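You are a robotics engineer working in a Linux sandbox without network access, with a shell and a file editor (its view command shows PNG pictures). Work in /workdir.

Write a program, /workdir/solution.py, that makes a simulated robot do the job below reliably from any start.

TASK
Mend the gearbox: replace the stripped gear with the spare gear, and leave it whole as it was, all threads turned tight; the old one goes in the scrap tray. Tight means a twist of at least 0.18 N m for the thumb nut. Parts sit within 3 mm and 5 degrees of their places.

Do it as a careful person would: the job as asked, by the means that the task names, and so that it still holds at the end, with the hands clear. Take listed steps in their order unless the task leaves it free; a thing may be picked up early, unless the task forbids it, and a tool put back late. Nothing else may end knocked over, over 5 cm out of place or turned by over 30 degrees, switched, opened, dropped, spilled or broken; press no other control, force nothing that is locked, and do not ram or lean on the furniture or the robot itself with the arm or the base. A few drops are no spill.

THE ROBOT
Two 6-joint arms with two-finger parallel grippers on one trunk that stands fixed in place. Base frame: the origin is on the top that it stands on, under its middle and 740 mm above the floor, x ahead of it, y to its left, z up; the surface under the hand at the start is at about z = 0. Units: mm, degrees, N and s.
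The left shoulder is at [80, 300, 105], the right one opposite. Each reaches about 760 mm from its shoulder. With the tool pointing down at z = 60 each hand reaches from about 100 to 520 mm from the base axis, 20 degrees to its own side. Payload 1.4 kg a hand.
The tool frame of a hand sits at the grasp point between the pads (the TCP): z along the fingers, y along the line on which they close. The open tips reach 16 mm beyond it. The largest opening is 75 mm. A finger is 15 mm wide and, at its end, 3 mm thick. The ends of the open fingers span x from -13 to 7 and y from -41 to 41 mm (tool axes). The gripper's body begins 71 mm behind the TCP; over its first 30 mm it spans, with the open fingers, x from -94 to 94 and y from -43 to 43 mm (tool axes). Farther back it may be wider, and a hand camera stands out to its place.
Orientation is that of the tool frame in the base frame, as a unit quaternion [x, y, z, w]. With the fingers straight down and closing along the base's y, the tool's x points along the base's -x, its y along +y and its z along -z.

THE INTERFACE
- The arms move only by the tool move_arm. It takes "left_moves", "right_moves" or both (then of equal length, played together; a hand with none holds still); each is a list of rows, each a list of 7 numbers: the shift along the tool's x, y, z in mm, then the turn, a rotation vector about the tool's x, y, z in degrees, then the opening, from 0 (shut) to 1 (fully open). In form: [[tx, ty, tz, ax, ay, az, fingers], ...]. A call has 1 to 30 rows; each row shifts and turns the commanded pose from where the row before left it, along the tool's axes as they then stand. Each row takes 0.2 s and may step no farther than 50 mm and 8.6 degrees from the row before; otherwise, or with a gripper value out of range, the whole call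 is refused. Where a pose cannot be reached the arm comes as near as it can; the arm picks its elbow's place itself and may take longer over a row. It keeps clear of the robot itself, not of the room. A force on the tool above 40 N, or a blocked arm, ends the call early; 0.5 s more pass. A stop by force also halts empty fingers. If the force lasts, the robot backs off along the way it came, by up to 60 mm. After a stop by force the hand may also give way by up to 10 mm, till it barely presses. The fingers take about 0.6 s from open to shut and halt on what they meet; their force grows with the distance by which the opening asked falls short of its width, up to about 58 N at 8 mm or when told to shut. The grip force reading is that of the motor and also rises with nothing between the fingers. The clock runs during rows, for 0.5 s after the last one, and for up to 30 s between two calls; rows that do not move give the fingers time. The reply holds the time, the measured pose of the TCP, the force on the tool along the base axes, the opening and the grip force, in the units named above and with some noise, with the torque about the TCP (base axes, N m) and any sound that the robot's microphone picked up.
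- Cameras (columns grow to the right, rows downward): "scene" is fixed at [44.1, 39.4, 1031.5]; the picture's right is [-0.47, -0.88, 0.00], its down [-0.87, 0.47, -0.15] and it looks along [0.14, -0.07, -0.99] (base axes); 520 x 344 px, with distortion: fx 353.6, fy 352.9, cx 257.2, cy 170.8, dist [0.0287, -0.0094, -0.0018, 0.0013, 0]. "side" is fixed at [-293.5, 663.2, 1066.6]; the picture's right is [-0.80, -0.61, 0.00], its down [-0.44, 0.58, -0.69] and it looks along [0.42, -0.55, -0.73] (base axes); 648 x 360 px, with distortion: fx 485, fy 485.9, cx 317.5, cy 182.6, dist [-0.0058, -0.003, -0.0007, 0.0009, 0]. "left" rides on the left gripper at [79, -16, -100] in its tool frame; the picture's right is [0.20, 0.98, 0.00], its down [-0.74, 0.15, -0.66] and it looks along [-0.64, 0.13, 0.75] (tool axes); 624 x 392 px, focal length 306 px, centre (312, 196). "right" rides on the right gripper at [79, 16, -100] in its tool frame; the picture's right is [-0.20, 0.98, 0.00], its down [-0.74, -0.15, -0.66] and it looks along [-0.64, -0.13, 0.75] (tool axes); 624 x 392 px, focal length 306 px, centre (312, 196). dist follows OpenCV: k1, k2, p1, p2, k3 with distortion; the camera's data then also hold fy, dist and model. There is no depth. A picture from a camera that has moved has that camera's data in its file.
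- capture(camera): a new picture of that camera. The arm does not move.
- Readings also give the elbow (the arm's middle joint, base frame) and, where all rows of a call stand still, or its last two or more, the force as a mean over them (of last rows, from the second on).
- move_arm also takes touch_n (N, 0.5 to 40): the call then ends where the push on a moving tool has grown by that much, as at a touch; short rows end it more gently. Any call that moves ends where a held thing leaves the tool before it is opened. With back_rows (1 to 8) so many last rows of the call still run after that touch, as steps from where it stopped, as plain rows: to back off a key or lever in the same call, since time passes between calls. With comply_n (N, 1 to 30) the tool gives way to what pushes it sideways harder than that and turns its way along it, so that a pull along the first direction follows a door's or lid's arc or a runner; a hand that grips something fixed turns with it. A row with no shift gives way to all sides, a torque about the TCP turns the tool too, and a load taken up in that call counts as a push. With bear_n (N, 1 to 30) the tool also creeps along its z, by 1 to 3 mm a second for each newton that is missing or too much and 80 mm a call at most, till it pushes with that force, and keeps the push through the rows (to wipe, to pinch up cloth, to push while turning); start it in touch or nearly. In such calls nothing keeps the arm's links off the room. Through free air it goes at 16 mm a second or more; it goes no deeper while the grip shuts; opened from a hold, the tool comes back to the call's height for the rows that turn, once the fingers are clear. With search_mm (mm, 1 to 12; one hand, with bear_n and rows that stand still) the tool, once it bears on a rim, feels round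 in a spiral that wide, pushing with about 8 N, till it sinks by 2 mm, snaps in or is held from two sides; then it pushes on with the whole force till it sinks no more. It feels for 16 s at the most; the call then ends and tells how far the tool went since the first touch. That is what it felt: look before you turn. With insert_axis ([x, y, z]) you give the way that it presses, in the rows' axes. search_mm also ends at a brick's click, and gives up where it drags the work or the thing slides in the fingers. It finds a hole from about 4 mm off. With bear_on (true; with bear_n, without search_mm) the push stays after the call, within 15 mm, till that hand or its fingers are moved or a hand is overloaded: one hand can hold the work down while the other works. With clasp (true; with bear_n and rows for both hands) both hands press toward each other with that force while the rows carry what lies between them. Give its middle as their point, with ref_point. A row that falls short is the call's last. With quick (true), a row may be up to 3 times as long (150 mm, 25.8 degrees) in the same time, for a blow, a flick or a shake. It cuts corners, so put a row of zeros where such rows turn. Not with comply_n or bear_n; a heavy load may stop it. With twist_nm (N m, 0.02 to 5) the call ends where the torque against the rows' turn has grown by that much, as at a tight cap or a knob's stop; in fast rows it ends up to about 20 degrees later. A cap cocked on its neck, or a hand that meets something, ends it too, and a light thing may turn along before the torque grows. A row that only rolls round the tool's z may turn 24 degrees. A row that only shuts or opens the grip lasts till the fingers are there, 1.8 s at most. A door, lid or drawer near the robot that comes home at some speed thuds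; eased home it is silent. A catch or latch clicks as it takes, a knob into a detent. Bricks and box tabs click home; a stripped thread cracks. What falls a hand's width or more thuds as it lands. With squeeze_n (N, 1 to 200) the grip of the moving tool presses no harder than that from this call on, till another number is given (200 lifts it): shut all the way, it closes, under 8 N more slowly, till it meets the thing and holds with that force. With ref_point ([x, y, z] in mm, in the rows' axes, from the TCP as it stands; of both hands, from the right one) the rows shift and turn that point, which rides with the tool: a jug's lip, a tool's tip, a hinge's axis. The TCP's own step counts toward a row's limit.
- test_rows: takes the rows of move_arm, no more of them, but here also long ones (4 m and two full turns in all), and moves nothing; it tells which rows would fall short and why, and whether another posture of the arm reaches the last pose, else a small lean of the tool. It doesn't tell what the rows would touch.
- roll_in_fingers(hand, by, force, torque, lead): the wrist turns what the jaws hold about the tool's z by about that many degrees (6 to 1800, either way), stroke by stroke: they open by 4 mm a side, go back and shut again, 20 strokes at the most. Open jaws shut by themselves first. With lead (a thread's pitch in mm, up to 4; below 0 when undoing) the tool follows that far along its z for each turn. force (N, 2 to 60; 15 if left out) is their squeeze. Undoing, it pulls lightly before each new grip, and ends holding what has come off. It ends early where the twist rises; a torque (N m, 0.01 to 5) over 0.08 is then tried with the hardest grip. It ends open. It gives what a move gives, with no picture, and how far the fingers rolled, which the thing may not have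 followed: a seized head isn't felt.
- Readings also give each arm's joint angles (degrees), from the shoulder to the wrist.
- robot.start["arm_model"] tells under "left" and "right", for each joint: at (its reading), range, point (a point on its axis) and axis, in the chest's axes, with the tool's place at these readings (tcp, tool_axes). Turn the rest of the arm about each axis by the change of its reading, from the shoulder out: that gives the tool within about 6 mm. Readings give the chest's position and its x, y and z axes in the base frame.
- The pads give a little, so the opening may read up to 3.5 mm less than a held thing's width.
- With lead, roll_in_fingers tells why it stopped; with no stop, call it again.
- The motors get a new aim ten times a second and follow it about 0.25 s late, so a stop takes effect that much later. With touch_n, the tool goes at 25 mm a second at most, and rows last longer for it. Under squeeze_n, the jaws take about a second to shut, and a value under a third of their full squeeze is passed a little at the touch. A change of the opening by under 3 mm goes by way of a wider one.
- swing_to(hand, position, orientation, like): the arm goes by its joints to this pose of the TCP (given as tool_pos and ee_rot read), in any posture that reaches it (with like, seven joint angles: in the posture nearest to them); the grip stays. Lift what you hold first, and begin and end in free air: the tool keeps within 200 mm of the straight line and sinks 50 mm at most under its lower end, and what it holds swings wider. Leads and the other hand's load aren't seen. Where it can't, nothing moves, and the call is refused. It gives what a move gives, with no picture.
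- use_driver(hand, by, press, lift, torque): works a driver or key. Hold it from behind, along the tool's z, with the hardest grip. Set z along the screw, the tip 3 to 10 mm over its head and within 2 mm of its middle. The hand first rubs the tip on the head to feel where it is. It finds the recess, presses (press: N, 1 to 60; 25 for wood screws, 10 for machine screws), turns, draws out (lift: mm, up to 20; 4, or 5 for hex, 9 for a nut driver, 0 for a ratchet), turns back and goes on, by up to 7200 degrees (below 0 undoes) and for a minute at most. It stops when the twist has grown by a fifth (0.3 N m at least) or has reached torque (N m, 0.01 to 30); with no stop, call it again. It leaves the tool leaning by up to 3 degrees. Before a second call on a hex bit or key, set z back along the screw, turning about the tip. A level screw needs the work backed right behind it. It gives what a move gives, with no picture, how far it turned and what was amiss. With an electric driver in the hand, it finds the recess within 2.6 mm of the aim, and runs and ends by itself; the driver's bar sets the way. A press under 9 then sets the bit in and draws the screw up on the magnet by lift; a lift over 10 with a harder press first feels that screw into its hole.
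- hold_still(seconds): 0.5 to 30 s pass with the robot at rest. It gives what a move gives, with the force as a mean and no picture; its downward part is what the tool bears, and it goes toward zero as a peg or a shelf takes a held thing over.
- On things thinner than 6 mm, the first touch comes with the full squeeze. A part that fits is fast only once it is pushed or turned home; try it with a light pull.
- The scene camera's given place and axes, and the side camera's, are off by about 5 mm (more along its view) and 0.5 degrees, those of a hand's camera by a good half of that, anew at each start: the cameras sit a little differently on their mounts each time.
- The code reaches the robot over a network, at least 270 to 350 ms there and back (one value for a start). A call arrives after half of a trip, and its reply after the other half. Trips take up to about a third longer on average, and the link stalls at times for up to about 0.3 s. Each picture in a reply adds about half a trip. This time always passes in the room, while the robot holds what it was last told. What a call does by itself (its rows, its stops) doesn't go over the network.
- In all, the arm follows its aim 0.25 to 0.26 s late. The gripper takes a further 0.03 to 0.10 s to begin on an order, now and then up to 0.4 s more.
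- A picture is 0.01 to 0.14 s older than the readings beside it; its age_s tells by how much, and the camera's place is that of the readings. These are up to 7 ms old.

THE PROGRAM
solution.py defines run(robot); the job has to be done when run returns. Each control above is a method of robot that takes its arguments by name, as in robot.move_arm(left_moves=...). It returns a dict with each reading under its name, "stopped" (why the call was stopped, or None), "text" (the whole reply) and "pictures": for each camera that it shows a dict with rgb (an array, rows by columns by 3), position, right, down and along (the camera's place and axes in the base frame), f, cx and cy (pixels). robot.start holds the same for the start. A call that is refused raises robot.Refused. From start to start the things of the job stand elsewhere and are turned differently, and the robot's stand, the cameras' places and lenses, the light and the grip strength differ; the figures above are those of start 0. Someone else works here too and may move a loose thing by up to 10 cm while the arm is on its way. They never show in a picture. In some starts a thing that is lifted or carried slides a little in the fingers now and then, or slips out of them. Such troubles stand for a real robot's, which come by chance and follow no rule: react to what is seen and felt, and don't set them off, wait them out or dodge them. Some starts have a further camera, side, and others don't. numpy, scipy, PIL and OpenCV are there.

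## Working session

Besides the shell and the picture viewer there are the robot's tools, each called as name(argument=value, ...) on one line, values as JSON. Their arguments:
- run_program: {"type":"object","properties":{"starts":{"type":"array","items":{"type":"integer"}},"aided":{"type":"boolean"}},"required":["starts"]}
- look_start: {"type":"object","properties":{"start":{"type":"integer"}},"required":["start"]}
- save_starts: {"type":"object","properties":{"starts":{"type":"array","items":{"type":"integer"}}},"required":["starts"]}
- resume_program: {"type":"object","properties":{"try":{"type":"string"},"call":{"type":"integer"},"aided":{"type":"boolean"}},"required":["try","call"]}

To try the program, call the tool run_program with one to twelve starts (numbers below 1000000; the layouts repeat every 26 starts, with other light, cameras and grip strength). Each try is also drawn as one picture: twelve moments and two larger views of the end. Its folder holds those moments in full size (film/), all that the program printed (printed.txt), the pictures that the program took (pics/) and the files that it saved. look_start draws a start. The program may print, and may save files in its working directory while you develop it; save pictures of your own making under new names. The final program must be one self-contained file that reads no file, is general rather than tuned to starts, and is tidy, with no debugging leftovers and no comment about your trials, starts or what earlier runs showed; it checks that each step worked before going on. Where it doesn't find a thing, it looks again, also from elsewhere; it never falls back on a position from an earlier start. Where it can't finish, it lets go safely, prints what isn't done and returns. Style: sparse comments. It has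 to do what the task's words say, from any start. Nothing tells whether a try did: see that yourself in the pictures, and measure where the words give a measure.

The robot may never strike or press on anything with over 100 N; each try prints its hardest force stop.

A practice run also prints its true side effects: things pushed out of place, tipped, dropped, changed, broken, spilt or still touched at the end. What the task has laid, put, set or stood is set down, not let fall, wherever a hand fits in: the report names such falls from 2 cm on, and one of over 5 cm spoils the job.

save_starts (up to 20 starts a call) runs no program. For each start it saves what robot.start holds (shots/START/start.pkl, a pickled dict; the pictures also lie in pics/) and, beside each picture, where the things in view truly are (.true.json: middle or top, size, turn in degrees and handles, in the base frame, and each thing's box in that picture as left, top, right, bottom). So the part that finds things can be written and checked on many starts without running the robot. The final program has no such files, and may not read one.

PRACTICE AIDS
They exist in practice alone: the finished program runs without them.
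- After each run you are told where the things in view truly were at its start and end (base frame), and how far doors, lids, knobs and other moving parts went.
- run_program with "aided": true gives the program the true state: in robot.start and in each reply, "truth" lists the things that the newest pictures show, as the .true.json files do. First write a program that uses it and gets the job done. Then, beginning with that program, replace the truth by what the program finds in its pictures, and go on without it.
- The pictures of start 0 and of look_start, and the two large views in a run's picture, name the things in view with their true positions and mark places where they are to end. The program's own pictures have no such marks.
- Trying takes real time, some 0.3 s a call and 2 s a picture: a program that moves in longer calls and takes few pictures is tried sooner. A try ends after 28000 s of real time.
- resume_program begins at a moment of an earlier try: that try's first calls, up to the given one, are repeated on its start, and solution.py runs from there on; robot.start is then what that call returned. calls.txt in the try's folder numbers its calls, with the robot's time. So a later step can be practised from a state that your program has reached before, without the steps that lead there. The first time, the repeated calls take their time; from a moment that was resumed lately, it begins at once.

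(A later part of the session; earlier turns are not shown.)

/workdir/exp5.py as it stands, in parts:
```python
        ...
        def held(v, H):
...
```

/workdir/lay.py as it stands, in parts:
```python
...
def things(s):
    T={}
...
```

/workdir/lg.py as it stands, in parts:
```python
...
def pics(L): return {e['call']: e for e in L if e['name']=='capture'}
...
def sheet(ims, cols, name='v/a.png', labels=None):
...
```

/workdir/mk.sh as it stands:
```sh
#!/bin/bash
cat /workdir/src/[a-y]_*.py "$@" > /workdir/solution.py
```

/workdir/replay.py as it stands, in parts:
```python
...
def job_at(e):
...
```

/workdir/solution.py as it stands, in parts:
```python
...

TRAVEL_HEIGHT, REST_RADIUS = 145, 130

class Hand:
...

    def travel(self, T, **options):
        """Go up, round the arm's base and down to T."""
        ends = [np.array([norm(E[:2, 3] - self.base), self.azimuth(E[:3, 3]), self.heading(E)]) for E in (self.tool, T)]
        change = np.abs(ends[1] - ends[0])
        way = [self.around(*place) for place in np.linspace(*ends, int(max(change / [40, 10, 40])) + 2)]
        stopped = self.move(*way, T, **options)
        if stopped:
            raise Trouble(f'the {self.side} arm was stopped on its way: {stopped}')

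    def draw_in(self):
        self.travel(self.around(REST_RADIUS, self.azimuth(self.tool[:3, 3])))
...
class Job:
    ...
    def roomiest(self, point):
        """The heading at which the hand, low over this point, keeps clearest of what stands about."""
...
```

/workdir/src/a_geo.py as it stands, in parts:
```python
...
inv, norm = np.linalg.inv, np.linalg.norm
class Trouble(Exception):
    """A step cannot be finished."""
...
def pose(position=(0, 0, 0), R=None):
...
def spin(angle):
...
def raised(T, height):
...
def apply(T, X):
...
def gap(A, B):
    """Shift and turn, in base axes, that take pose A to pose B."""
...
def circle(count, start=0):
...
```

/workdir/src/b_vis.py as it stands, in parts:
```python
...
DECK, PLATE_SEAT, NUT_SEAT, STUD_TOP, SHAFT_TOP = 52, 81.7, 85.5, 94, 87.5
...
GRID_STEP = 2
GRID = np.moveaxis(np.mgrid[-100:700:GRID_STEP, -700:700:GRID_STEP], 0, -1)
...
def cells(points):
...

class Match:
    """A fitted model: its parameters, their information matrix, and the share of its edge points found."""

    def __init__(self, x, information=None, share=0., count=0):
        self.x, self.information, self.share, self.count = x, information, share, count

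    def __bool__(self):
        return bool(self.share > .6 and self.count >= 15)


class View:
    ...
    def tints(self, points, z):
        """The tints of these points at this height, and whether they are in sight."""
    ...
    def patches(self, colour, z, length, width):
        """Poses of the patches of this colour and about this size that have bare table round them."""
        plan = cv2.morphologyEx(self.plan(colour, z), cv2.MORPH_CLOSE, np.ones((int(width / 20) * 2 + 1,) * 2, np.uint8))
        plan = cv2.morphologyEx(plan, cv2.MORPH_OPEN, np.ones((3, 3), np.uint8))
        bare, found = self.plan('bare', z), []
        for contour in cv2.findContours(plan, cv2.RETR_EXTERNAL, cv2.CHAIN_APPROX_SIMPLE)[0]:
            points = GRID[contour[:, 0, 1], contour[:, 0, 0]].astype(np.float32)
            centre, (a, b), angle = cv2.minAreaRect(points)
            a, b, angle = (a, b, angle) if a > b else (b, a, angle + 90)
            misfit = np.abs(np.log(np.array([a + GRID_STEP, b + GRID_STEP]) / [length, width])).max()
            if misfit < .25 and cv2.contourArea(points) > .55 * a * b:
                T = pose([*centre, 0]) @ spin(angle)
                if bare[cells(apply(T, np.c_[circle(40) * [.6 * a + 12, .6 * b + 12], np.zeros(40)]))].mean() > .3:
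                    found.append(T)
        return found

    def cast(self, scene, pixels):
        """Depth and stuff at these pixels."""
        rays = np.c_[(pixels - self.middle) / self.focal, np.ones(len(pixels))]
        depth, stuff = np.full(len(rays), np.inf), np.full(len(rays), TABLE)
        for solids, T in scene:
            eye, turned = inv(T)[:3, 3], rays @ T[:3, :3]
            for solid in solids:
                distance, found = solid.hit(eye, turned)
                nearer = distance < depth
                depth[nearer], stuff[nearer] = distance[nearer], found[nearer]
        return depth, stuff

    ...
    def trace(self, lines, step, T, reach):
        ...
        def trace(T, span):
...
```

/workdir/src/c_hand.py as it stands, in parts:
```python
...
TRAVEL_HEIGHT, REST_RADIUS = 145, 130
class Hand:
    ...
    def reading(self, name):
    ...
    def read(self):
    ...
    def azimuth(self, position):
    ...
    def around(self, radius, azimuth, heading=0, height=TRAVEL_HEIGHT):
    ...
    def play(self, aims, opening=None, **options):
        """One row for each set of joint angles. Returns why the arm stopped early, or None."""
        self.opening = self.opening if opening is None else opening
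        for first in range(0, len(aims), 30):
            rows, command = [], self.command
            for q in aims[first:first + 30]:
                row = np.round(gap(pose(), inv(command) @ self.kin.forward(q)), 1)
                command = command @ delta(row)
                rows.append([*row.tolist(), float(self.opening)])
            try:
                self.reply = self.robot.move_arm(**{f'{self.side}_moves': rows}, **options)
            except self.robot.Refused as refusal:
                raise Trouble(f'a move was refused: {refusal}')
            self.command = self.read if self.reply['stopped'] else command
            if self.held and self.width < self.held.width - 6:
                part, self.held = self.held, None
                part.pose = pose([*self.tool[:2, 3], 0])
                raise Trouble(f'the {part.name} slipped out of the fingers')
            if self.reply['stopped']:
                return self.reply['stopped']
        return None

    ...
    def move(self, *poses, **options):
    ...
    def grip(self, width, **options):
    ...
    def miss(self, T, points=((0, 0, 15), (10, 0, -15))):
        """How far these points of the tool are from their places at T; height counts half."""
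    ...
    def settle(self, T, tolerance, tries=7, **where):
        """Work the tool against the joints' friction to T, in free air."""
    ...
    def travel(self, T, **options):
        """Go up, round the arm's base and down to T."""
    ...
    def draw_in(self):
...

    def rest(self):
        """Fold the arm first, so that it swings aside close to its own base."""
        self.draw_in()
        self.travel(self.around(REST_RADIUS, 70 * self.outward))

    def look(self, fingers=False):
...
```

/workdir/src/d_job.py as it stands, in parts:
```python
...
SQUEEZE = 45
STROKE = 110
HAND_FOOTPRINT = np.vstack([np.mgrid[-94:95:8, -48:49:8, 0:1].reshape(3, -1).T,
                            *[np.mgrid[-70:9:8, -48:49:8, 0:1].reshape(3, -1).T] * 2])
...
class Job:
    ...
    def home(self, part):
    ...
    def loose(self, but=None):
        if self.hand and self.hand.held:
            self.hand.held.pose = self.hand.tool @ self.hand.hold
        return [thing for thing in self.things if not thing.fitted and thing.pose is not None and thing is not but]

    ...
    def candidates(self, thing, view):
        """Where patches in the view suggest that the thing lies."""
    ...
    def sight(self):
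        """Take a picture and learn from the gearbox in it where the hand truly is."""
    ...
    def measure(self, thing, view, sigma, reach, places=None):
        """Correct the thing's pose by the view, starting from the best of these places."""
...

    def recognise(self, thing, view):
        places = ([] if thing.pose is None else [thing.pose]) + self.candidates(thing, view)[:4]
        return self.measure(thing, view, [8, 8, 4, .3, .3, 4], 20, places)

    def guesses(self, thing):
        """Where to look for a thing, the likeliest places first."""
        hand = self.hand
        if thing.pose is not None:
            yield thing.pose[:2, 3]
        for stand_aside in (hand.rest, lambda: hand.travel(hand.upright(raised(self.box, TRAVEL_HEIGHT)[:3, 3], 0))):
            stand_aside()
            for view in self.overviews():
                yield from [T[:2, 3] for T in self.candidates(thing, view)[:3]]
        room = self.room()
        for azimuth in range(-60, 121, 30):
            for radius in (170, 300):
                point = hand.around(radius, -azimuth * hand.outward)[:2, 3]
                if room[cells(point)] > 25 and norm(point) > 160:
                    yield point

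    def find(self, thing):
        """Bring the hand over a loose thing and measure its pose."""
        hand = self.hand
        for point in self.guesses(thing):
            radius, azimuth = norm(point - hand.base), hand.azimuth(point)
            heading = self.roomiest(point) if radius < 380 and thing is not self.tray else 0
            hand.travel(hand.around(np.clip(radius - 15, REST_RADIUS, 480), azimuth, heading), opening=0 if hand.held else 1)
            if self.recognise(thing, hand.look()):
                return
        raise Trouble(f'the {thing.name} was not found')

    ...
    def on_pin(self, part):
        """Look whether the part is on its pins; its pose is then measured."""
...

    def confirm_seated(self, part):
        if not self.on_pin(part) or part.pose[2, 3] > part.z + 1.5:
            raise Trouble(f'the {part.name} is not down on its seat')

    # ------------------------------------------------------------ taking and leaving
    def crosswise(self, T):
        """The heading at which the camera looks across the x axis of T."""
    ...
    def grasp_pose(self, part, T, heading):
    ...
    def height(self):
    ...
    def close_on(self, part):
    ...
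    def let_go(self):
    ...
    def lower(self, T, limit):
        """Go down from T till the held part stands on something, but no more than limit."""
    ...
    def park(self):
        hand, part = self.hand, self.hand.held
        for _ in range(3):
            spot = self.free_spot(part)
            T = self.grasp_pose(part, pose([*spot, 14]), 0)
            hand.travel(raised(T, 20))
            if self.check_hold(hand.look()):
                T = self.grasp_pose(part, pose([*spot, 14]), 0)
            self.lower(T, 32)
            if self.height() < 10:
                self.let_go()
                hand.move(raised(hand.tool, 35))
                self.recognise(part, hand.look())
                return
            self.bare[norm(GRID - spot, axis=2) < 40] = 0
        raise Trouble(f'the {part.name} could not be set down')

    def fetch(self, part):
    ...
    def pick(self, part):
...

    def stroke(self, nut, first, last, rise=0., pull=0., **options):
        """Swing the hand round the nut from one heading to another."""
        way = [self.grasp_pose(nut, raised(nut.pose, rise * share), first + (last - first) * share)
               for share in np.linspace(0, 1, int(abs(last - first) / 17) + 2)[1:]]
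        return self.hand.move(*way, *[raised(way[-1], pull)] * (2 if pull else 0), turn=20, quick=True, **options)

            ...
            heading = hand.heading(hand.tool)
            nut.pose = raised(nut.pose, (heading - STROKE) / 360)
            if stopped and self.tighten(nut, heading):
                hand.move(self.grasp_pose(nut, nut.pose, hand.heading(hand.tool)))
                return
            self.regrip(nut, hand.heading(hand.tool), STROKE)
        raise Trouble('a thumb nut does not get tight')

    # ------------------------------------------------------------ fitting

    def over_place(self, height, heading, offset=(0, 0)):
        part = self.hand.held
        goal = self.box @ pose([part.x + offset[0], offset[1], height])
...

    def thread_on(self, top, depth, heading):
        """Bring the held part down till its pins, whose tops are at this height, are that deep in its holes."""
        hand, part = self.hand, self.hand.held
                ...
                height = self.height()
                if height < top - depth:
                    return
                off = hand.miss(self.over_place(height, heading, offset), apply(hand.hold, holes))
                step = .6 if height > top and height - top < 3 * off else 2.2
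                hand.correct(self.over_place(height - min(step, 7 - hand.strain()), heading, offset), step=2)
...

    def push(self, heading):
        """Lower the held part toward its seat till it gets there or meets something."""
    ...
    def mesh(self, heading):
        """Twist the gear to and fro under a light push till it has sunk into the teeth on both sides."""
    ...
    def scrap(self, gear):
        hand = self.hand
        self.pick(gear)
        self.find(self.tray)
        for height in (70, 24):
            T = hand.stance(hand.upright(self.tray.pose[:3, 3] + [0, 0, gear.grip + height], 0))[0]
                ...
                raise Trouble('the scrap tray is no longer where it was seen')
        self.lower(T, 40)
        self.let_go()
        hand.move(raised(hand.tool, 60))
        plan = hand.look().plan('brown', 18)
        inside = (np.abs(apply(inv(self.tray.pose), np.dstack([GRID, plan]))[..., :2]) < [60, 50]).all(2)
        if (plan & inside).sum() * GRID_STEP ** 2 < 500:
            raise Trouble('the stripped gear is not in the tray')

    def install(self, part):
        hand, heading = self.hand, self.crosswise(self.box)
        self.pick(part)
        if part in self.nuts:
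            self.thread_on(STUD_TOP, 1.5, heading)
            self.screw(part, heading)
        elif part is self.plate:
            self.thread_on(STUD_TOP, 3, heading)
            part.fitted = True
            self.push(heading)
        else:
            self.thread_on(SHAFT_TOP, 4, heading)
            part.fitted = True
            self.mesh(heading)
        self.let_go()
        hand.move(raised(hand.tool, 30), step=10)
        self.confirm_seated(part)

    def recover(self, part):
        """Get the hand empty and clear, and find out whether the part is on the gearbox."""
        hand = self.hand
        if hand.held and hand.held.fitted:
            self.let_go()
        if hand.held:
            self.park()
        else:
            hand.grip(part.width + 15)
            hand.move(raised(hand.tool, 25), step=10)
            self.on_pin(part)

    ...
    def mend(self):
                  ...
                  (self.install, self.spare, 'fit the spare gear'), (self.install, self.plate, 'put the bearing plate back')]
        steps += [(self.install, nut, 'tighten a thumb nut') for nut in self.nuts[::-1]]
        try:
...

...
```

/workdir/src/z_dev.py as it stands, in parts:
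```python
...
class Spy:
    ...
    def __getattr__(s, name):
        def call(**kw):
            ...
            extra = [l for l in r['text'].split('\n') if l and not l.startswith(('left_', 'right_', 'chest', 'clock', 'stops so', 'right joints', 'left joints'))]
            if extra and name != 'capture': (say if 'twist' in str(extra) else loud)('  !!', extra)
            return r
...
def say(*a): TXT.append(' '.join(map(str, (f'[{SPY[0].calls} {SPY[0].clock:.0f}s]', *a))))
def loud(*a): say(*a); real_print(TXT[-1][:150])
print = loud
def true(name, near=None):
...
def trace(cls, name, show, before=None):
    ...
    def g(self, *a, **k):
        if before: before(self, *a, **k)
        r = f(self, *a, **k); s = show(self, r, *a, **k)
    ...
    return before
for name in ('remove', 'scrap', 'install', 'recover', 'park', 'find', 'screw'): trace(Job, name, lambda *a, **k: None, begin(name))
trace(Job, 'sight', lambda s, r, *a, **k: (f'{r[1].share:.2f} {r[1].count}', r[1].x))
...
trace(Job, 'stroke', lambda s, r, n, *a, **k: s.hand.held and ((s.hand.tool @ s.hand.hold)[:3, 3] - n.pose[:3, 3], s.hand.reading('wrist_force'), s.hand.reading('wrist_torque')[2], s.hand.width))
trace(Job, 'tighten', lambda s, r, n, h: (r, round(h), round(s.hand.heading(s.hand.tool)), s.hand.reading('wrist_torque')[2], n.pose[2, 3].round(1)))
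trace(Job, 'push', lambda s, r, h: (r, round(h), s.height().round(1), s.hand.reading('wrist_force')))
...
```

```bash
cd /workdir && python3 - <<'E'
def sub(f, a, b):
    s=open(f).read(); assert s.count(a)==1, (f, a, s.count(a)); open(f,'w').write(s.replace(a,b))
J='src/d_job.py'; H='src/c_hand.py'; V='src/b_vis.py'
s=open(J).read()
i=s.index("    def stroke(self"); j=s.index("    # ------------------------------------------------------------ fitting")
s=s[:i]+'''    def stroke(self, nut, first, last, press=0, **options):
        """Swing the hand round the nut from one heading to another; a nut that is held follows its thread."""
        hand = self.hand
        lead = PITCH / 360 if hand.held else 0
        way = [self.grasp_pose(nut, raised(nut.pose, lead * (heading - first) - press), heading)
               for heading in np.linspace(first, last, int(abs(last - first) / 17) + 2)[1:]]
        stopped = hand.move(*way, turn=20, quick=True, **options)
        reached = hand.heading(hand.tool) if stopped else last
        nut.pose = raised(nut.pose, lead * (reached - first))
        return reached, stopped

    def grip_nut(self, nut, heading):
        hand = self.hand
        hand.travel(raised(self.grasp_pose(nut, nut.pose, heading), 20), opening=(nut.width + 16) / 75)
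        self.sight()
        hand.settle(self.grasp_pose(nut, nut.pose, heading), 1.2)
        self.close_on(nut)

    def regrip(self, nut, first, last):
        hand = self.hand
        hand.held = None
        hand.move(self.grasp_pose(nut, nut.pose, first))
        hand.grip(nut.width + 16)
        self.stroke(nut, first, last)
        hand.settle(self.grasp_pose(nut, nut.pose, last), 1.2)
        self.close_on(nut)

    def pull_off(self, nut, heading):
        for pull, rise in ((11, 4.5), (18, 9)):
            self.hand.move(self.grasp_pose(nut, raised(nut.pose, pull), heading), step=6)
            if self.height() < nut.pose[2, 3] + rise:
                return False
        nut.fitted = False
        return True

    def unscrew(self, nut):
        """At the end of its thread the nut stops turning and has to be pulled off."""
        self.grip_nut(nut, -STROKE)
        for _ in range(16):
            near_end = nut.pose[2, 3] > NUT_SEAT + 3
            heading, _ = self.stroke(nut, -STROKE, STROKE, **(dict(twist_nm=.2) if near_end else {}))
            if near_end and self.pull_off(nut, heading):
                return
            self.regrip(nut, heading, -STROKE)
        raise Trouble('a thumb nut does not come off')

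    def tighten(self, nut, start):
        """Turn on in small steps with the full grip. The twist that is read includes the wrist's friction."""
        hand, firm = self.hand, 0
        hand.grip(0, squeeze_n=200)
        for heading in np.arange(start - 2, max(start - 40, -STROKE - 5), -2):
            hand.move(self.grasp_pose(nut, nut.pose, heading))
            twist = hand.reading('wrist_torque')[2]
            firm += twist > .3
            if twist > .4 or firm > 6:
                return True
        return False

    def screw(self, nut, heading):
        hand = self.hand
        for _ in range(16):
            press = 2 if nut.pose[2, 3] > NUT_SEAT + 4 else 0
            heading, stopped = self.stroke(nut, heading, -STROKE, press, twist_nm=.25)
            if stopped and self.tighten(nut, heading):
                hand.move(self.grasp_pose(nut, nut.pose, hand.heading(hand.tool)))
                return
            self.regrip(nut, hand.heading(hand.tool), STROKE)
            heading = STROKE
        raise Trouble('a thumb nut does not get tight')

'''+s[j:]
i=s.index("    def install(self"); j=s.index("    def recover(self")
s=s[:i]+'''    def install(self, part):
        hand, heading = self.hand, self.crosswise(self.box)
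        if part.fitted and self.seated(part):
            return
        self.pick(part)
        if part is self.plate:
            self.thread_on(STUD_TOP, 3, heading)
            self.push(heading)
        else:
            self.thread_on(SHAFT_TOP, 4, heading)
            self.mesh(heading)
        if not self.leave_seated(part):
            raise Trouble(f'the {part.name} is not down on its seat')

    def fasten(self, nut):
        if nut.fitted:
            heading = STROKE
            self.grip_nut(nut, heading)
        else:
            heading = self.crosswise(self.box)
            self.fetch(nut)
            self.thread_on(STUD_TOP, 1.5, heading)
        self.screw(nut, heading)
        if not self.leave_seated(nut):
            if nut.fitted:
                self.unscrew(nut)
            raise Trouble('a thumb nut got tight above its seat')

'''+s[j:]
open(J,'w').write(s)
sub(J,"STROKE = 110\n","STROKE, PITCH = 110, 1\n")
sub(J,'''    def confirm_seated(self, part):
        if not self.on_pin(part) or part.pose[2, 3] > part.z + 1.5:
            raise Trouble(f'the {part.name} is not down on its seat')
''','''    def seated(self, part):
        return part.pose[2, 3] < part.z + 1.5

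    def leave_seated(self, part):
        self.let_go()
        self.hand.move(raised(self.hand.tool, 30), step=10)
        return self.on_pin(part) and self.seated(part)
''')
sub(J,'''                if height < top - depth:
                    return
''','''                if height < top - depth:
                    part.pose, part.fitted = raised(self.home(part), height - part.z), True
                    return
''')
sub(J,"steps += [(self.install, nut, 'tighten","steps += [(self.fasten, nut, 'tighten")
sub(J,'''        if self.hand and self.hand.held:
            self.hand.held.pose''','''        if self.hand and self.hand.held and not self.hand.held.fitted:
            self.hand.held.pose''')
sub(J,'''        self.pick(gear)
        self.find(self.tray)
''','''        idle = self.hands[hand is self.hands[0]]
        idle.rest(beside=self.tray.pose[:2, 3])
        self.pick(gear)
        self.find(self.tray)
''')
sub(J,'''        self.lower(T, 40)
        self.let_go()
''','''        self.lower(T, 40)
        if self.height() > self.tray.pose[2, 3] + 22:
            hand.move(raised(T, 40))
            raise Trouble('the stripped gear does not go down into the tray')
        self.let_go()
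''')
sub(J,'''            raise Trouble('the stripped gear is not in the tray')
''','''            raise Trouble('the stripped gear is not in the tray')
        hand.draw_in()
        idle.rest()
''')
sub(J,'''    def recognise(self, thing, view):
        places = ([] if thing.pose is None else [thing.pose]) + self.candidates(thing, view)[:4]
        return self.measure(thing, view, [8, 8, 4, .3, .3, 4], 20, places)
''','''    def recognise(self, thing, view, guess):
        return self.measure(thing, view, [8, 8, 4, .3, .3, 4], 20, [guess, *self.candidates(thing, view)[:4]])
''')
sub(J,"            yield thing.pose[:2, 3]\n","            yield thing.pose\n")
sub(J,"yield from [T[:2, 3] for T in self.candidates(thing, view)[:3]]","yield from self.candidates(thing, view)[:3]")
sub(J,"                    yield point\n","                    yield pose([*point, 0])\n")
sub(J,'''        for point in self.guesses(thing):
            radius''','''        for guess in self.guesses(thing):
            point = guess[:2, 3]
            radius''')
sub(J,"if self.recognise(thing, hand.look()):","if self.recognise(thing, hand.look(), guess):")
sub(J,"self.recognise(part, hand.look())","self.recognise(part, hand.look(), part.pose)")
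sub(H,'''    def rest(self):
        """Fold the arm first, so that it swings aside close to its own base."""
        self.draw_in()
        self.travel(self.around(REST_RADIUS, 70 * self.outward))
''','''    def rest(self, beside=None):
        """Fold the arm and swing it aside; to a point near its base it turns its flank."""
        swing = 70
        if beside is not None and norm(beside - self.base) < 300:
            swing = np.clip(self.outward * self.azimuth(beside) + 90, 0, swing)
        goal = self.around(REST_RADIUS, swing * self.outward)
        if self.miss(goal) > 10:
            self.draw_in()
            self.travel(goal)
''')
sub(H,'''            self.command = self.read if self.reply['stopped'] else command
''','''            short = 'out of reach' in self.reply['text']
            self.command = self.read if short or self.reply['stopped'] else command
''')
sub(H,'''            if self.reply['stopped']:
                return''','''            if short and norm(gap(self.read, command)[:3]) > 8:
                raise Trouble(f'the {self.side} arm does not get to {np.round(command[:3, 3])}')
            if self.reply['stopped']:
                return''')
sub(V,'''        plan = cv2.morphologyEx(self.plan(colour, z), cv2.MORPH_CLOSE, np.ones((int(width / 20) * 2 + 1,) * 2, np.uint8))
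        plan = cv2.morphologyEx(plan, cv2.MORPH_OPEN, np.ones((3, 3), np.uint8))
''','''        plan = cv2.morphologyEx(self.plan(colour, z), cv2.MORPH_CLOSE, disc(width / 4))
        plan = cv2.morphologyEx(plan, cv2.MORPH_OPEN, disc(min(width * .6, 28)))
''')
sub(V,'''class Match:''','''def disc(diameter):
    return cv2.getStructuringElement(cv2.MORPH_ELLIPSE, (int(diameter / GRID_STEP) | 1,) * 2)


class Match:''')
Z='src/z_dev.py'
sub(Z,"for name in ('remove', 'scrap', 'install', 'recover', 'park', 'find', 'screw')","for name in ('remove', 'scrap', 'install', 'fasten', 'recover', 'park', 'find', 'screw')")
sub(Z,"(say if 'twist' in str(extra) else loud)","(say if any(w in str(extra) for w in ('twist', 'torque grew', 'left the tool')) else loud)")
sub(Z,"trace(Job, 'tighten'","trace(Job, 'pull_off', lambda s, r, n, h: (r, (s.hand.tool @ s.hand.hold)[:3, 3] - n.pose[:3, 3], true('thumb nut', n.pose[:3, 3])))\ntrace(Job, 'tighten'")
E
./mk.sh src/z_dev.py; cat t4.py; time python3 t4.py | tail -45
```

```text
from t2 import *
import time
class R: start = pickle.load(open('shots/0/start.pkl','rb'))
job=Job(R)
def views():
    for s in range(40):
        st = pickle.load(open(f'shots/{s}/start.pkl','rb')); yield s,'s',View(st['pictures']['scene'])
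    for s in range(1,13):
        P=pics(log(f'013_start{s}')); yield s,'r',View(pic(P[min(P)]))
ims=[];lab=[]
for s,tag,v in views():
    T=truth(s); B = pose([*T['bearing plate']['centre'][:2],0])@spin(T['bearing plate']['yaw'])
    t0=time.time(); res=[]; v.table=v.table_tint()
    for C in v.patches('blue_and_brass',55,184,72):
        for flip in (0,180):
            E=C@spin(flip); m=v.fit(job.gearbox(), lambda x: inv(v.place)@E@delta(x), [15,15,.1,.01,.01,5], 8)
            res.append((m.count,round(m.share,2),gap(B,E@delta(m.x))[[0,1,5]].round()))
    res.sort(key=lambda r:-r[0])

    sp=[(E[:2,3]-T['spare gear']['centre'][:2]).round() for E in v.patches('white',15,49,46)]
    tr=[(E[:2,3]-T['scrap tray']['centre'][:2]).round() for E in v.patches('red',20,122,102)]
    print(s,tag,len(res),*[f'{a} {b} {c}|' for a,b,c in res[:1]],'SP',*sp,'TR',*tr)
    if tag=='r': ims.append(np.repeat(v.plan('bare',0)[::-1,::-1,None]*255,3,2)[::2,::2]); lab.append(s)
sheet(ims,4,labels=lab)Traceback (most recent call last):
  File "/workdir/t4.py", line 22, in <module>
    print(s,tag,len(res),*[f'{a} {b} {c}|' for a,b,c in res[:1]],'SP',*sp,'TR',*tr)
    ~~~~~^^^^^^^^^^^^^^^^^^^^^^^^^^^^^^^^^^^^^^^^^^^^^^^^^^^^^^^^^^^^^^^^^^^^^^^^^^
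  File "/workdir/solution.py", line 1287, in loud
    def loud(*a): say(*a); real_print(TXT[-1][:150])
                  ~~~^^^^
  File "/workdir/solution.py", line 1286, in say
    def say(*a): TXT.append(' '.join(map(str, (f'[{SPY[0].calls} {SPY[0].clock:.0f}s]', *a))))
                                                   ^^^^^^^^^^^^
AttributeError: 'NoneType' object has no attribute 'calls'

real	0m0.980s
user	0m1.532s
sys	0m0.077s
```

```bash
cd /workdir && sed -i 's/^import time/import time\nfrom builtins import print/' t4.py && python3 t4.py | awk '{printf "%s   ", $0; if (NR%2==0) print ""}'; cat > t8.py <<'E'
from replay import *
import sys
run=sys.argv[1]; P=lg.pics(lg.log(run))
for k in map(int,sys.argv[3:]):
    job,view=job_at(P[k]); thing=job.things[int(sys.argv[2])]
    c=job.candidates(thing,view); print(k,[T[:2,3].round() for T in c])
    m=job.recognise(thing,view,thing.pose); print(bool(m),m.share,m.count,thing.pose[:3,3])
E
python3 t8.py 015_start19 4 209 215 220
```

```text
0 s 2 452 0.91 [11.  0.  0.]| SP [12.  2.] [-211.  663.] TR [11. -3.]   1 s 2 521 0.96 [-1. -1.  0.]| SP TR [-2.  1.]   
2 s 2 364 0.78 [ 4.  7. -0.]| SP [5. 7.] TR   3 s 2 224 0.58 [-0. -7. -0.]| SP [-1. -4.] TR   
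4 s 2 480 0.92 [ 8. -4.  0.]| SP [10. -3.] [-264.  730.] TR [ 7. -6.]   5 s 2 503 0.97 [-3. 10.  0.]| SP [-1. 11.] TR [-18.   2.]   
6 s 2 407 0.83 [ 2. -8.  0.]| SP [ 3. -8.] TR [  1. -10.]   7 s 2 452 0.91 [3. 4. 0.]| SP [4. 1.] [-128.  604.] TR [3. 5.]   
8 s 2 505 0.92 [ 4.  3. -0.]| SP [3. 4.] TR [7. 3.]   9 s 2 375 0.81 [10.  8.  0.]| SP [10.  7.] TR   
10 s 2 428 0.8 [-5.  8.  0.]| SP [-3.  7.] TR [-7.  8.]   11 s 2 480 0.85 [-14.  -2.  -0.]| SP [-14.  -3.] TR [-13.  -4.]   
12 s 2 413 0.94 [-5. -6. -1.]| SP [-5. -4.] TR [-2. -9.]   13 s 2 432 0.91 [ 7. -2. -0.]| SP [ 7. -2.] TR [ 8. -3.]   
14 s 0 SP [-6. -1.] TR [-6. -0.]   15 s 2 444 0.9 [-0. -2. -0.]| SP [215. 252.] [ 1. -2.] TR   
16 s 2 464 0.89 [ 9.  1. -0.]| SP [10.  2.] TR   17 s 2 433 0.8 [ 4. -5. -0.]| SP [ 3. -4.] [-204.   54.] TR [ 7. -5.]   
18 s 2 476 0.82 [-1. -3. -0.]| SP [-1. -1.] TR   19 s 2 465 0.95 [4. 2. 1.]| SP [3. 3.] TR [ 3. -0.]   
20 s 2 485 0.93 [ 7.  6. -0.]| SP [7. 5.] TR [7. 8.]   21 s 2 493 0.83 [ 6.  1. -0.]| SP [6. 3.] TR   
22 s 2 301 0.81 [-7.  4. -0.]| SP [253. 220.] [-6.  3.] TR   23 s 2 440 0.91 [-1. -3.  0.]| SP [ 1. -3.] [-191.  600.] TR [-1. -3.]   
24 s 2 534 0.99 [ 3. -3. -0.]| SP [ 1. -4.] TR [ 6. -5.]   25 s 2 425 0.87 [-6. -1. -0.]| SP TR [-5.  0.]   
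26 s 2 438 0.9 [ 2. -0.  0.]| SP [3. 0.] TR [ 3. -3.]   27 s 2 594 0.96 [-1.  8. -1.]| SP TR [2. 9.]   
28 s 0 SP [3. 0.] TR [ 1. -4.]   29 s 2 353 0.71 [-10.  11.  -0.]| SP [-11.  11.] TR [-5. 13.]   
30 s 2 472 0.96 [-2. -1. -0.]| SP TR [ 1. -3.]   31 s 2 436 0.89 [-4. -7. -0.]| SP [-5. -5.] TR   
32 s 2 520 0.97 [ 3. -7. -0.]| SP [ 3. -7.] TR [ 3. -8.]   33 s 2 421 0.88 [-1.  4. -0.]| SP [-133.  601.] TR [1. 4.]   
34 s 2 425 0.92 [-2. -4.  0.]| SP [-3. -3.] TR [-3. -6.]   35 s 2 530 0.9 [ 8. -4.  0.]| SP [ 7. -2.] TR   
36 s 2 512 0.92 [1. 5. 0.]| SP [2. 5.] TR [1. 4.]   37 s 2 492 0.89 [12. -4.  0.]| SP TR [11. -4.]   
38 s 2 371 0.94 [-1. -1.  1.]| SP [ 0. -2.] [-168.  440.] TR [-3. -4.]   39 s 2 461 0.87 [ 2. -6. -0.]| SP [ 0. -5.] [-109.  -72.] TR [ 2. -5.]   
1 r 2 522 0.96 [-1. -1.  0.]| SP [-1. -3.] TR [-2.  1.]   2 r 2 403 0.85 [ 4.  7. -0.]| SP [5. 8.] TR [6. 7.]   
3 r 2 342 0.88 [-0. -6. -0.]| SP [-0. -3.] TR [ 1. -5.]   4 r 2 478 0.92 [ 8. -4.  0.]| SP [10. -4.] TR [ 7. -6.]   
5 r 2 492 0.95 [-3. 10.  0.]| SP [-1. 11.] TR [-4.  8.]   6 r 2 454 0.93 [ 2. -8.  0.]| SP [ 4. -8.] TR [  1. -10.]   
7 r 2 451 0.91 [3. 4. 0.]| SP [-134.  608.] TR [3. 5.]   8 r 2 501 0.92 [ 4.  3. -0.]| SP [2. 4.] TR [7. 3.]   
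9 r 2 389 0.84 [10.  8.  0.]| SP [9. 8.] TR [9. 7.]   10 r 2 429 0.8 [-5.  8.  0.]| SP [-3.  7.] [-105.  450.] TR [-7.  8.]   
11 r 2 471 0.84 [-14.  -2.  -0.]| SP [-14.  -3.] TR [-14.  -4.]   12 r 2 416 0.95 [-5. -6. -1.]| SP [-5. -4.] [-175.  434.] TR [-2. -9.]   
209 []Traceback (most recent call last):
  File "/workdir/t8.py", line 7, in <module>
    m=job.recognise(thing,view,thing.pose); print(bool(m),m.share,m.count,thing.pose[:3,3])
  File "/workdir/solution.py", line 839, in recognise
    return self.measure(thing, view, [8, 8, 4, .3, .3, 4], 20, [guess, *self.candidates(thing, view)[:4]])
           ~~~~~~~~~~~~^^^^^^^^^^^^^^^^^^^^^^^^^^^^^^^^^^^^^^^^^^^^^^^^^^^^^^^^^^^^^^^^^^^^^^^^^^^^^^^^^^^
  File "/workdir/solution.py", line 1297, in g
    r = f(self, *a, **k); s = show(self, r, *a, **k)
                              ~~~~^^^^^^^^^^^^^^^^^^
  File "/workdir/solution.py", line 1330, in <lambda>
    trace(Job, 'measure', lambda s, r, p, *a, **k: (p.name, bool(r), f'{r.share:.2f} {r.count}', r.x, *([] if p.pose is None else [p.pose[:3, 3], f'tilt {slant(p.pose):.1f}', true(p.name, p.pose[:3, 3])])))
                                                                                                                                                                               ~~~~^^^^^^^^^^^^^^^^^^^^^^^
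  File "/workdir/solution.py", line 1290, in true
    ts = [t for t in SPY[0].truth or [] if t['name'] == name]
                     ^^^^^^^^^^^^
AttributeError: 'NoneType' object has no attribute 'truth'
```

```bash
cd /workdir && cat > ed.py <<'E'
def sub(f, a, b):
    s=open(f).read(); assert s.count(a)==1, (f, a, s.count(a)); open(f,'w').write(s.replace(a,b))
def between(f, a, b, new):
    s=open(f).read(); i=s.index(a); j=s.index(b, i); open(f,'w').write(s[:i]+new+s[j:])
J='src/d_job.py'; H='src/c_hand.py'; V='src/b_vis.py'; G='src/a_geo.py'; Z='src/z_dev.py'
E
python3 - <<'E'
from ed import *
between(V,"        plan = cv2.morphologyEx(self.plan(colour, z), cv2.MORPH_CLOSE","    def cast(",'''        plan = cv2.morphologyEx(self.plan(colour, z), cv2.MORPH_CLOSE, np.ones((int(width / 20) * 2 + 1,) * 2, np.uint8))
        bare, found = self.plan('bare', z), []
        for neck in (6, .6 * width):
            parted = cv2.morphologyEx(plan, cv2.MORPH_OPEN, disc(neck))
            for contour in cv2.findContours(parted, cv2.RETR_EXTERNAL, cv2.CHAIN_APPROX_SIMPLE)[0]:
                points = GRID[contour[:, 0, 1], contour[:, 0, 0]].astype(np.float32)
                centre, (a, b), angle = cv2.minAreaRect(points)
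                a, b, angle = (a, b, angle) if a > b else (b, a, angle + 90)
                misfit = np.abs(np.log(np.array([a + GRID_STEP, b + GRID_STEP]) / [length, width])).max()
                new = all(norm(T[:2, 3] - centre) > width / 2 for T in found)
                if new and misfit < .25 and cv2.contourArea(points) > .55 * a * b:
                    T = pose([*centre, 0]) @ spin(angle)
                    if bare[cells(apply(T, np.c_[circle(40) * [.6 * a + 12, .6 * b + 12], np.zeros(40)]))].mean() > .3:
                        found.append(T)
        return found

''')
sub(Z,"r = f(self, *a, **k); s = show(self, r, *a, **k)","r = f(self, *a, **k); s = SPY[0] and show(self, r, *a, **k)")
sub(Z,"        if before: before","        if before and SPY[0]: before")
sub(Z,"def loud(*a): say(*a); real_print(TXT[-1][:150])","def loud(*a):\n    if not SPY[0]: return real_print(*a)\n    say(*a); real_print(TXT[-1][:150])")
E
./mk.sh src/z_dev.py;  python3 t4.py | awk '{printf "%s   ", $0; if (NR%2==0) print ""}' | grep -E " s 0| r 0|SP TR"; python3 t8.py 015_start19 4 209 215 220
```

```text
0 s 2 452 0.91 [11.  0.  0.]| SP [12.  2.] TR [11. -3.]   1 s 2 521 0.96 [-1. -1.  0.]| SP TR [-2.  1.]   
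24 s 2 533 0.98 [ 3. -3. -0.]| SP [ 0. -3.] TR [ 5. -5.]   25 s 2 425 0.87 [-6. -1. -0.]| SP TR [-6. -0.]   
26 s 2 438 0.9 [ 2. -0.  0.]| SP [3. 1.] TR [ 3. -3.]   27 s 2 593 0.96 [-1.  8. -1.]| SP TR [2. 9.]   
30 s 2 472 0.96 [-2. -1. -0.]| SP TR [ 1. -3.]   31 s 2 436 0.89 [-4. -7. -0.]| SP [-5. -5.] TR   
36 s 2 513 0.92 [1. 5. 0.]| SP [3. 5.] [361. 511.] TR [1. 4.]   37 s 2 492 0.89 [12. -4.  0.]| SP TR [11. -4.]   
209 []
False 0.0 0 [ 417.3  -252.65    0.73]
215 []
False 0.0 0 [ 417.3  -252.65    0.73]
220 []
False 0.0 0 [ 417.3  -252.65    0.73]
```

```bash
cd /workdir && cat > t9.py <<'E'
from replay import *
import sys
P=lg.pics(lg.log('015_start19'))
job,view=job_at(P[215])
print(view.table)
ims=[]
sl=(slice(220,320),slice(220,320))
for c in ('white','bare'): ims.append(cv2.resize(np.repeat(view.plan(c,15)[sl][...,None]*255,3,2),None,fx=4,fy=4,interpolation=0))
t,seen=view.tints(S.GRID[sl],15); t=t-view.table
for k in range(3): ims.append(cv2.resize(np.repeat(np.clip(128+t[...,k:k+1]*(600,600,150)[k],0,255).astype(np.uint8),3,2),None,fx=4,fy=4,interpolation=0))
print(t[45,48], t[40,40], t[50,55], t[20,48])
lg.sheet(ims,3)
E
python3 t9.py
```

```text
[-0.17 -0.04  5.26]
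[ 0.11  0.03 -0.19] [ 0.06  0.02 -0.37] [0.12 0.03 0.17] [ 0.    0.   -0.01]
```

View /workdir/v/a.png

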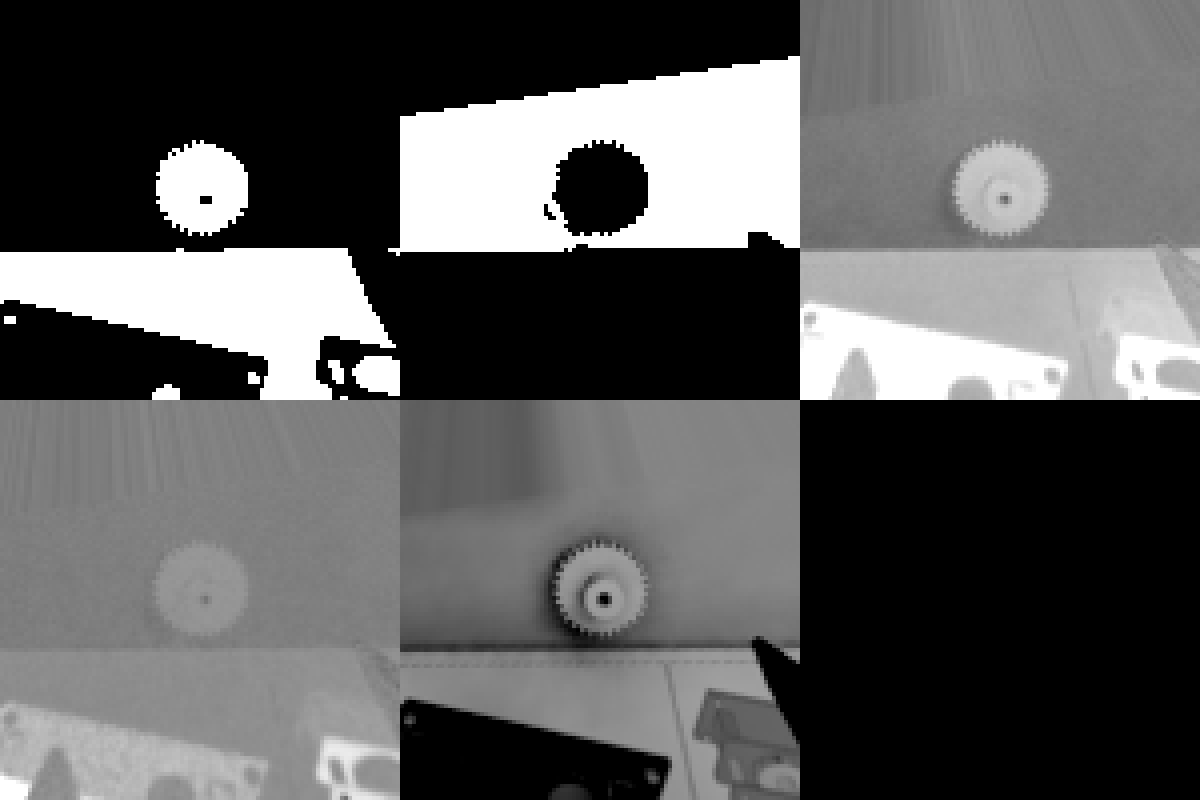

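```bash
cd /workdir && python3 - <<'E'
from ed import *
between(V,"        plan = cv2.morphologyEx(self.plan(colour, z), cv2.MORPH_CLOSE","                points = GRID[contour",'''        plan, bare, found = self.plan(colour, z), self.plan('bare', z), []
        for crack, neck in ((width / 4, 6), (0, 6), (0, .7 * width)):
            joined = cv2.morphologyEx(plan, cv2.MORPH_CLOSE, disc(crack))
            cv2.drawContours(joined, contours(joined), -1, 1, cv2.FILLED)
            for contour in contours(cv2.morphologyEx(joined, cv2.MORPH_OPEN, disc(neck))):
''')
sub(V,'''class Match:''','''def contours(plan):
    return cv2.findContours(plan, cv2.RETR_EXTERNAL, cv2.CHAIN_APPROX_SIMPLE)[0]


class Match:''')
E
./mk.sh src/z_dev.py;  python3 t4.py | awk '{printf "%s   ", $0; if (NR%2==0) print ""}' ; python3 t8.py 015_start19 4 209 215 220
```

```text
0 s 2 452 0.91 [11.  0.  0.]| SP [12.  2.] [-205.  511.] TR [11. -3.]   1 s 2 521 0.96 [-1. -1.  0.]| SP TR [-2.  1.]   
2 s 2 364 0.78 [ 4.  7. -0.]| SP [5. 7.] TR   3 s 2 223 0.57 [-0. -7. -0.]| SP [-1. -4.] TR   
4 s 2 481 0.93 [ 8. -4.  0.]| SP [10. -4.] [-263.  727.] TR [ 7. -6.]   5 s 2 503 0.97 [-3. 10.  0.]| SP [ 0. 12.] TR [-3.  6.]   
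6 s 2 407 0.83 [ 2. -8.  0.]| SP [ 3. -8.] TR [  1. -10.]   7 s 2 452 0.91 [3. 4. 0.]| SP [3. 1.] [-128.  603.] TR [2. 5.]   
8 s 2 506 0.93 [ 4.  3. -0.]| SP [2. 4.] [-220.  623.] TR [7. 3.]   9 s 2 375 0.81 [10.  8.  0.]| SP [9. 8.] TR   
10 s 2 428 0.8 [-5.  8.  0.]| SP [-4.  8.] TR [-7.  8.]   11 s 2 480 0.85 [-14.  -2.  -0.]| SP [-14.  -3.] TR [-13.  -4.]   
12 s 2 412 0.94 [-5. -6. -1.]| SP [-5. -5.] [-175.  590.] [-172.  436.] TR [-3. -9.]   13 s 2 433 0.91 [ 7. -2. -0.]| SP [ 7. -2.] [ 189. -220.] TR [ 8. -3.]   
14 s 2 626 0.94 [-5.  0.  0.]| SP [-6. -1.] TR [-6. -0.]   15 s 2 444 0.9 [-0. -2. -0.]| SP [ 2. -1.] [213. 252.] TR   
16 s 2 464 0.89 [ 9.  1. -0.]| SP [10.  2.] TR   17 s 2 435 0.8 [ 4. -5. -0.]| SP [ 3. -4.] [-198.   52.] TR [ 7. -5.]   
18 s 2 475 0.82 [-1. -3. -0.]| SP [-1. -1.] TR [ 4. 17.]   19 s 2 464 0.95 [4. 2. 1.]| SP [3. 3.] TR [ 3. -0.]   
20 s 2 485 0.93 [ 7.  6. -0.]| SP [7. 6.] TR [7. 8.]   21 s 2 492 0.83 [ 6.  1. -0.]| SP [6. 3.] TR   
22 s 2 301 0.81 [-7.  4. -0.]| SP [-7.  4.] TR   23 s 2 440 0.91 [-1. -3.  0.]| SP [ 0. -4.] TR [-2. -3.]   
24 s 2 533 0.98 [ 3. -3. -0.]| SP [ 0. -3.] TR [ 5. -5.]   25 s 2 425 0.87 [-6. -1. -0.]| SP TR [-6. -0.]   
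26 s 2 438 0.9 [ 2. -0.  0.]| SP [3. 1.] TR [ 3. -3.]   27 s 2 593 0.96 [-1.  8. -1.]| SP [-296.  177.] TR [2. 9.]   
28 s 2 350 0.78 [ 1. -1. -0.]| SP [3. 1.] [435. 331.] TR [ 1. -4.]   29 s 2 354 0.72 [-10.  11.  -0.]| SP [-11.  11.] [97. -5.] TR [-8. 11.]   
30 s 2 472 0.96 [-2. -1. -0.]| SP [-255.  583.] TR [ 1. -3.]   31 s 2 436 0.89 [-4. -7. -0.]| SP [-5. -5.] TR   
32 s 2 520 0.97 [ 3. -7. -0.]| SP [ 3. -7.] TR [ 3. -8.]   33 s 2 421 0.88 [-1.  4. -0.]| SP [-132.  602.] TR [1. 4.]   
34 s 2 425 0.92 [-2. -4.  0.]| SP [-2. -3.] TR [-3. -6.]   35 s 2 530 0.9 [ 8. -4.  0.]| SP [ 7. -3.] TR   
36 s 2 513 0.92 [1. 5. 0.]| SP [3. 5.] [360. 510.] TR [1. 4.]   37 s 2 492 0.89 [12. -4.  0.]| SP TR [11. -4.]   
38 s 2 374 0.95 [-1. -1.  1.]| SP [ 0. -1.] [-170.  437.] TR [-3. -4.]   39 s 2 461 0.87 [ 2. -6. -0.]| SP [ 0. -6.] [ 212. -258.] [-111.  -70.] TR [ 2. -5.]   
1 r 2 522 0.96 [-1. -1.  0.]| SP [-0. -3.] TR [-2.  1.]   2 r 2 403 0.85 [ 4.  7. -0.]| SP [5. 7.] TR [6. 7.]   
3 r 2 341 0.87 [-0. -6. -0.]| SP [ 0. -4.] TR [ 1. -5.]   4 r 2 476 0.92 [ 8. -4.  0.]| SP [10. -4.] [-255.  582.] TR [ 7. -6.]   
5 r 2 492 0.95 [-3. 10.  0.]| SP [-0. 11.] TR [-4.  8.]   6 r 2 454 0.93 [ 2. -8.  0.]| SP [ 4. -9.] TR [  1. -10.]   
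7 r 2 451 0.91 [3. 4. 0.]| SP [-109.  779.] [-130.  604.] TR [2. 4.]   8 r 2 501 0.92 [ 4.  3. -0.]| SP [2. 4.] [-219.  625.] TR [7. 3.]   
9 r 2 389 0.84 [10.  8.  0.]| SP [11.  8.] TR [9. 7.]   10 r 2 429 0.8 [-5.  8.  0.]| SP [-4.  8.] [-112.  442.] TR [-7.  8.]   
11 r 2 471 0.84 [-14.  -2.  -0.]| SP [-14.  -3.] TR [-14.  -4.]   12 r 2 416 0.95 [-5. -6. -1.]| SP [-5. -4.] [  31. -215.] [-176.  434.] TR [-3. -9.]   
209 []
False 0.0 0 [ 417.3  -252.65    0.73]
215 [array([ 433., -161.])]
True 1.0 42 [ 432.45 -160.48    1.57]
220 [array([ 433., -160.])]
True 1.0 42 [ 432.49 -159.9     1.34]
```

```bash
cd /workdir && python3 - <<'E'
from ed import *
between(H,"    def travel(self","        stopped = self.move(*way",'''    def travel(self, T, **options):
        """Go up, round the arm's base and down to T; wide swings keep close to the base."""
        stops = [np.array([norm(E[:2, 3] - self.base), self.azimuth(E[:3, 3]), self.heading(E)]) for E in (self.tool, T)]
        if abs(stops[1][1] - stops[0][1]) > 15:
            stops[1:1] = [np.r_[min(stop[0], SWING_RADIUS), stop[1:]] for stop in stops]
        way = [self.around(*stops[0])]
        for a, b in zip(stops, stops[1:]):
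            count = int(np.ceil(max(np.abs(b - a) / [40, 10, 40])))
            way += [self.around(*place) for place in np.linspace(a, b, count + 1)[1:]]
''')
sub(H,"TRAVEL_HEIGHT, REST_RADIUS = 145, 130","TRAVEL_HEIGHT, REST_RADIUS, SWING_RADIUS = 145, 130, 370")
between(J,"        for guess in self.guesses(thing):","            if self.recognise(thing",'''        for guess in self.guesses(thing):
            point = guess[:2, 3]
            radius, azimuth = norm(point - hand.base), hand.azimuth(point)
            heading = self.roomiest(point) if radius < 380 and thing is not self.tray else 0
            radius = np.clip(radius - 15, REST_RADIUS, 480)
            overhang = cv2.distanceTransform(1 - self.bare, cv2.DIST_L2, 5) * GRID_STEP
            while radius > 250 and overhang[cells(hand.around(radius, azimuth)[:3, 3])] > 45:
                radius -= 20
            hand.travel(hand.around(radius, azimuth, heading), opening=0 if hand.held else 1)
''')
E
./mk.sh src/z_dev.py; python3 -m pyflakes solution.py 2>&1 | head
```

```text
python3.13: No module named pyflakes
```

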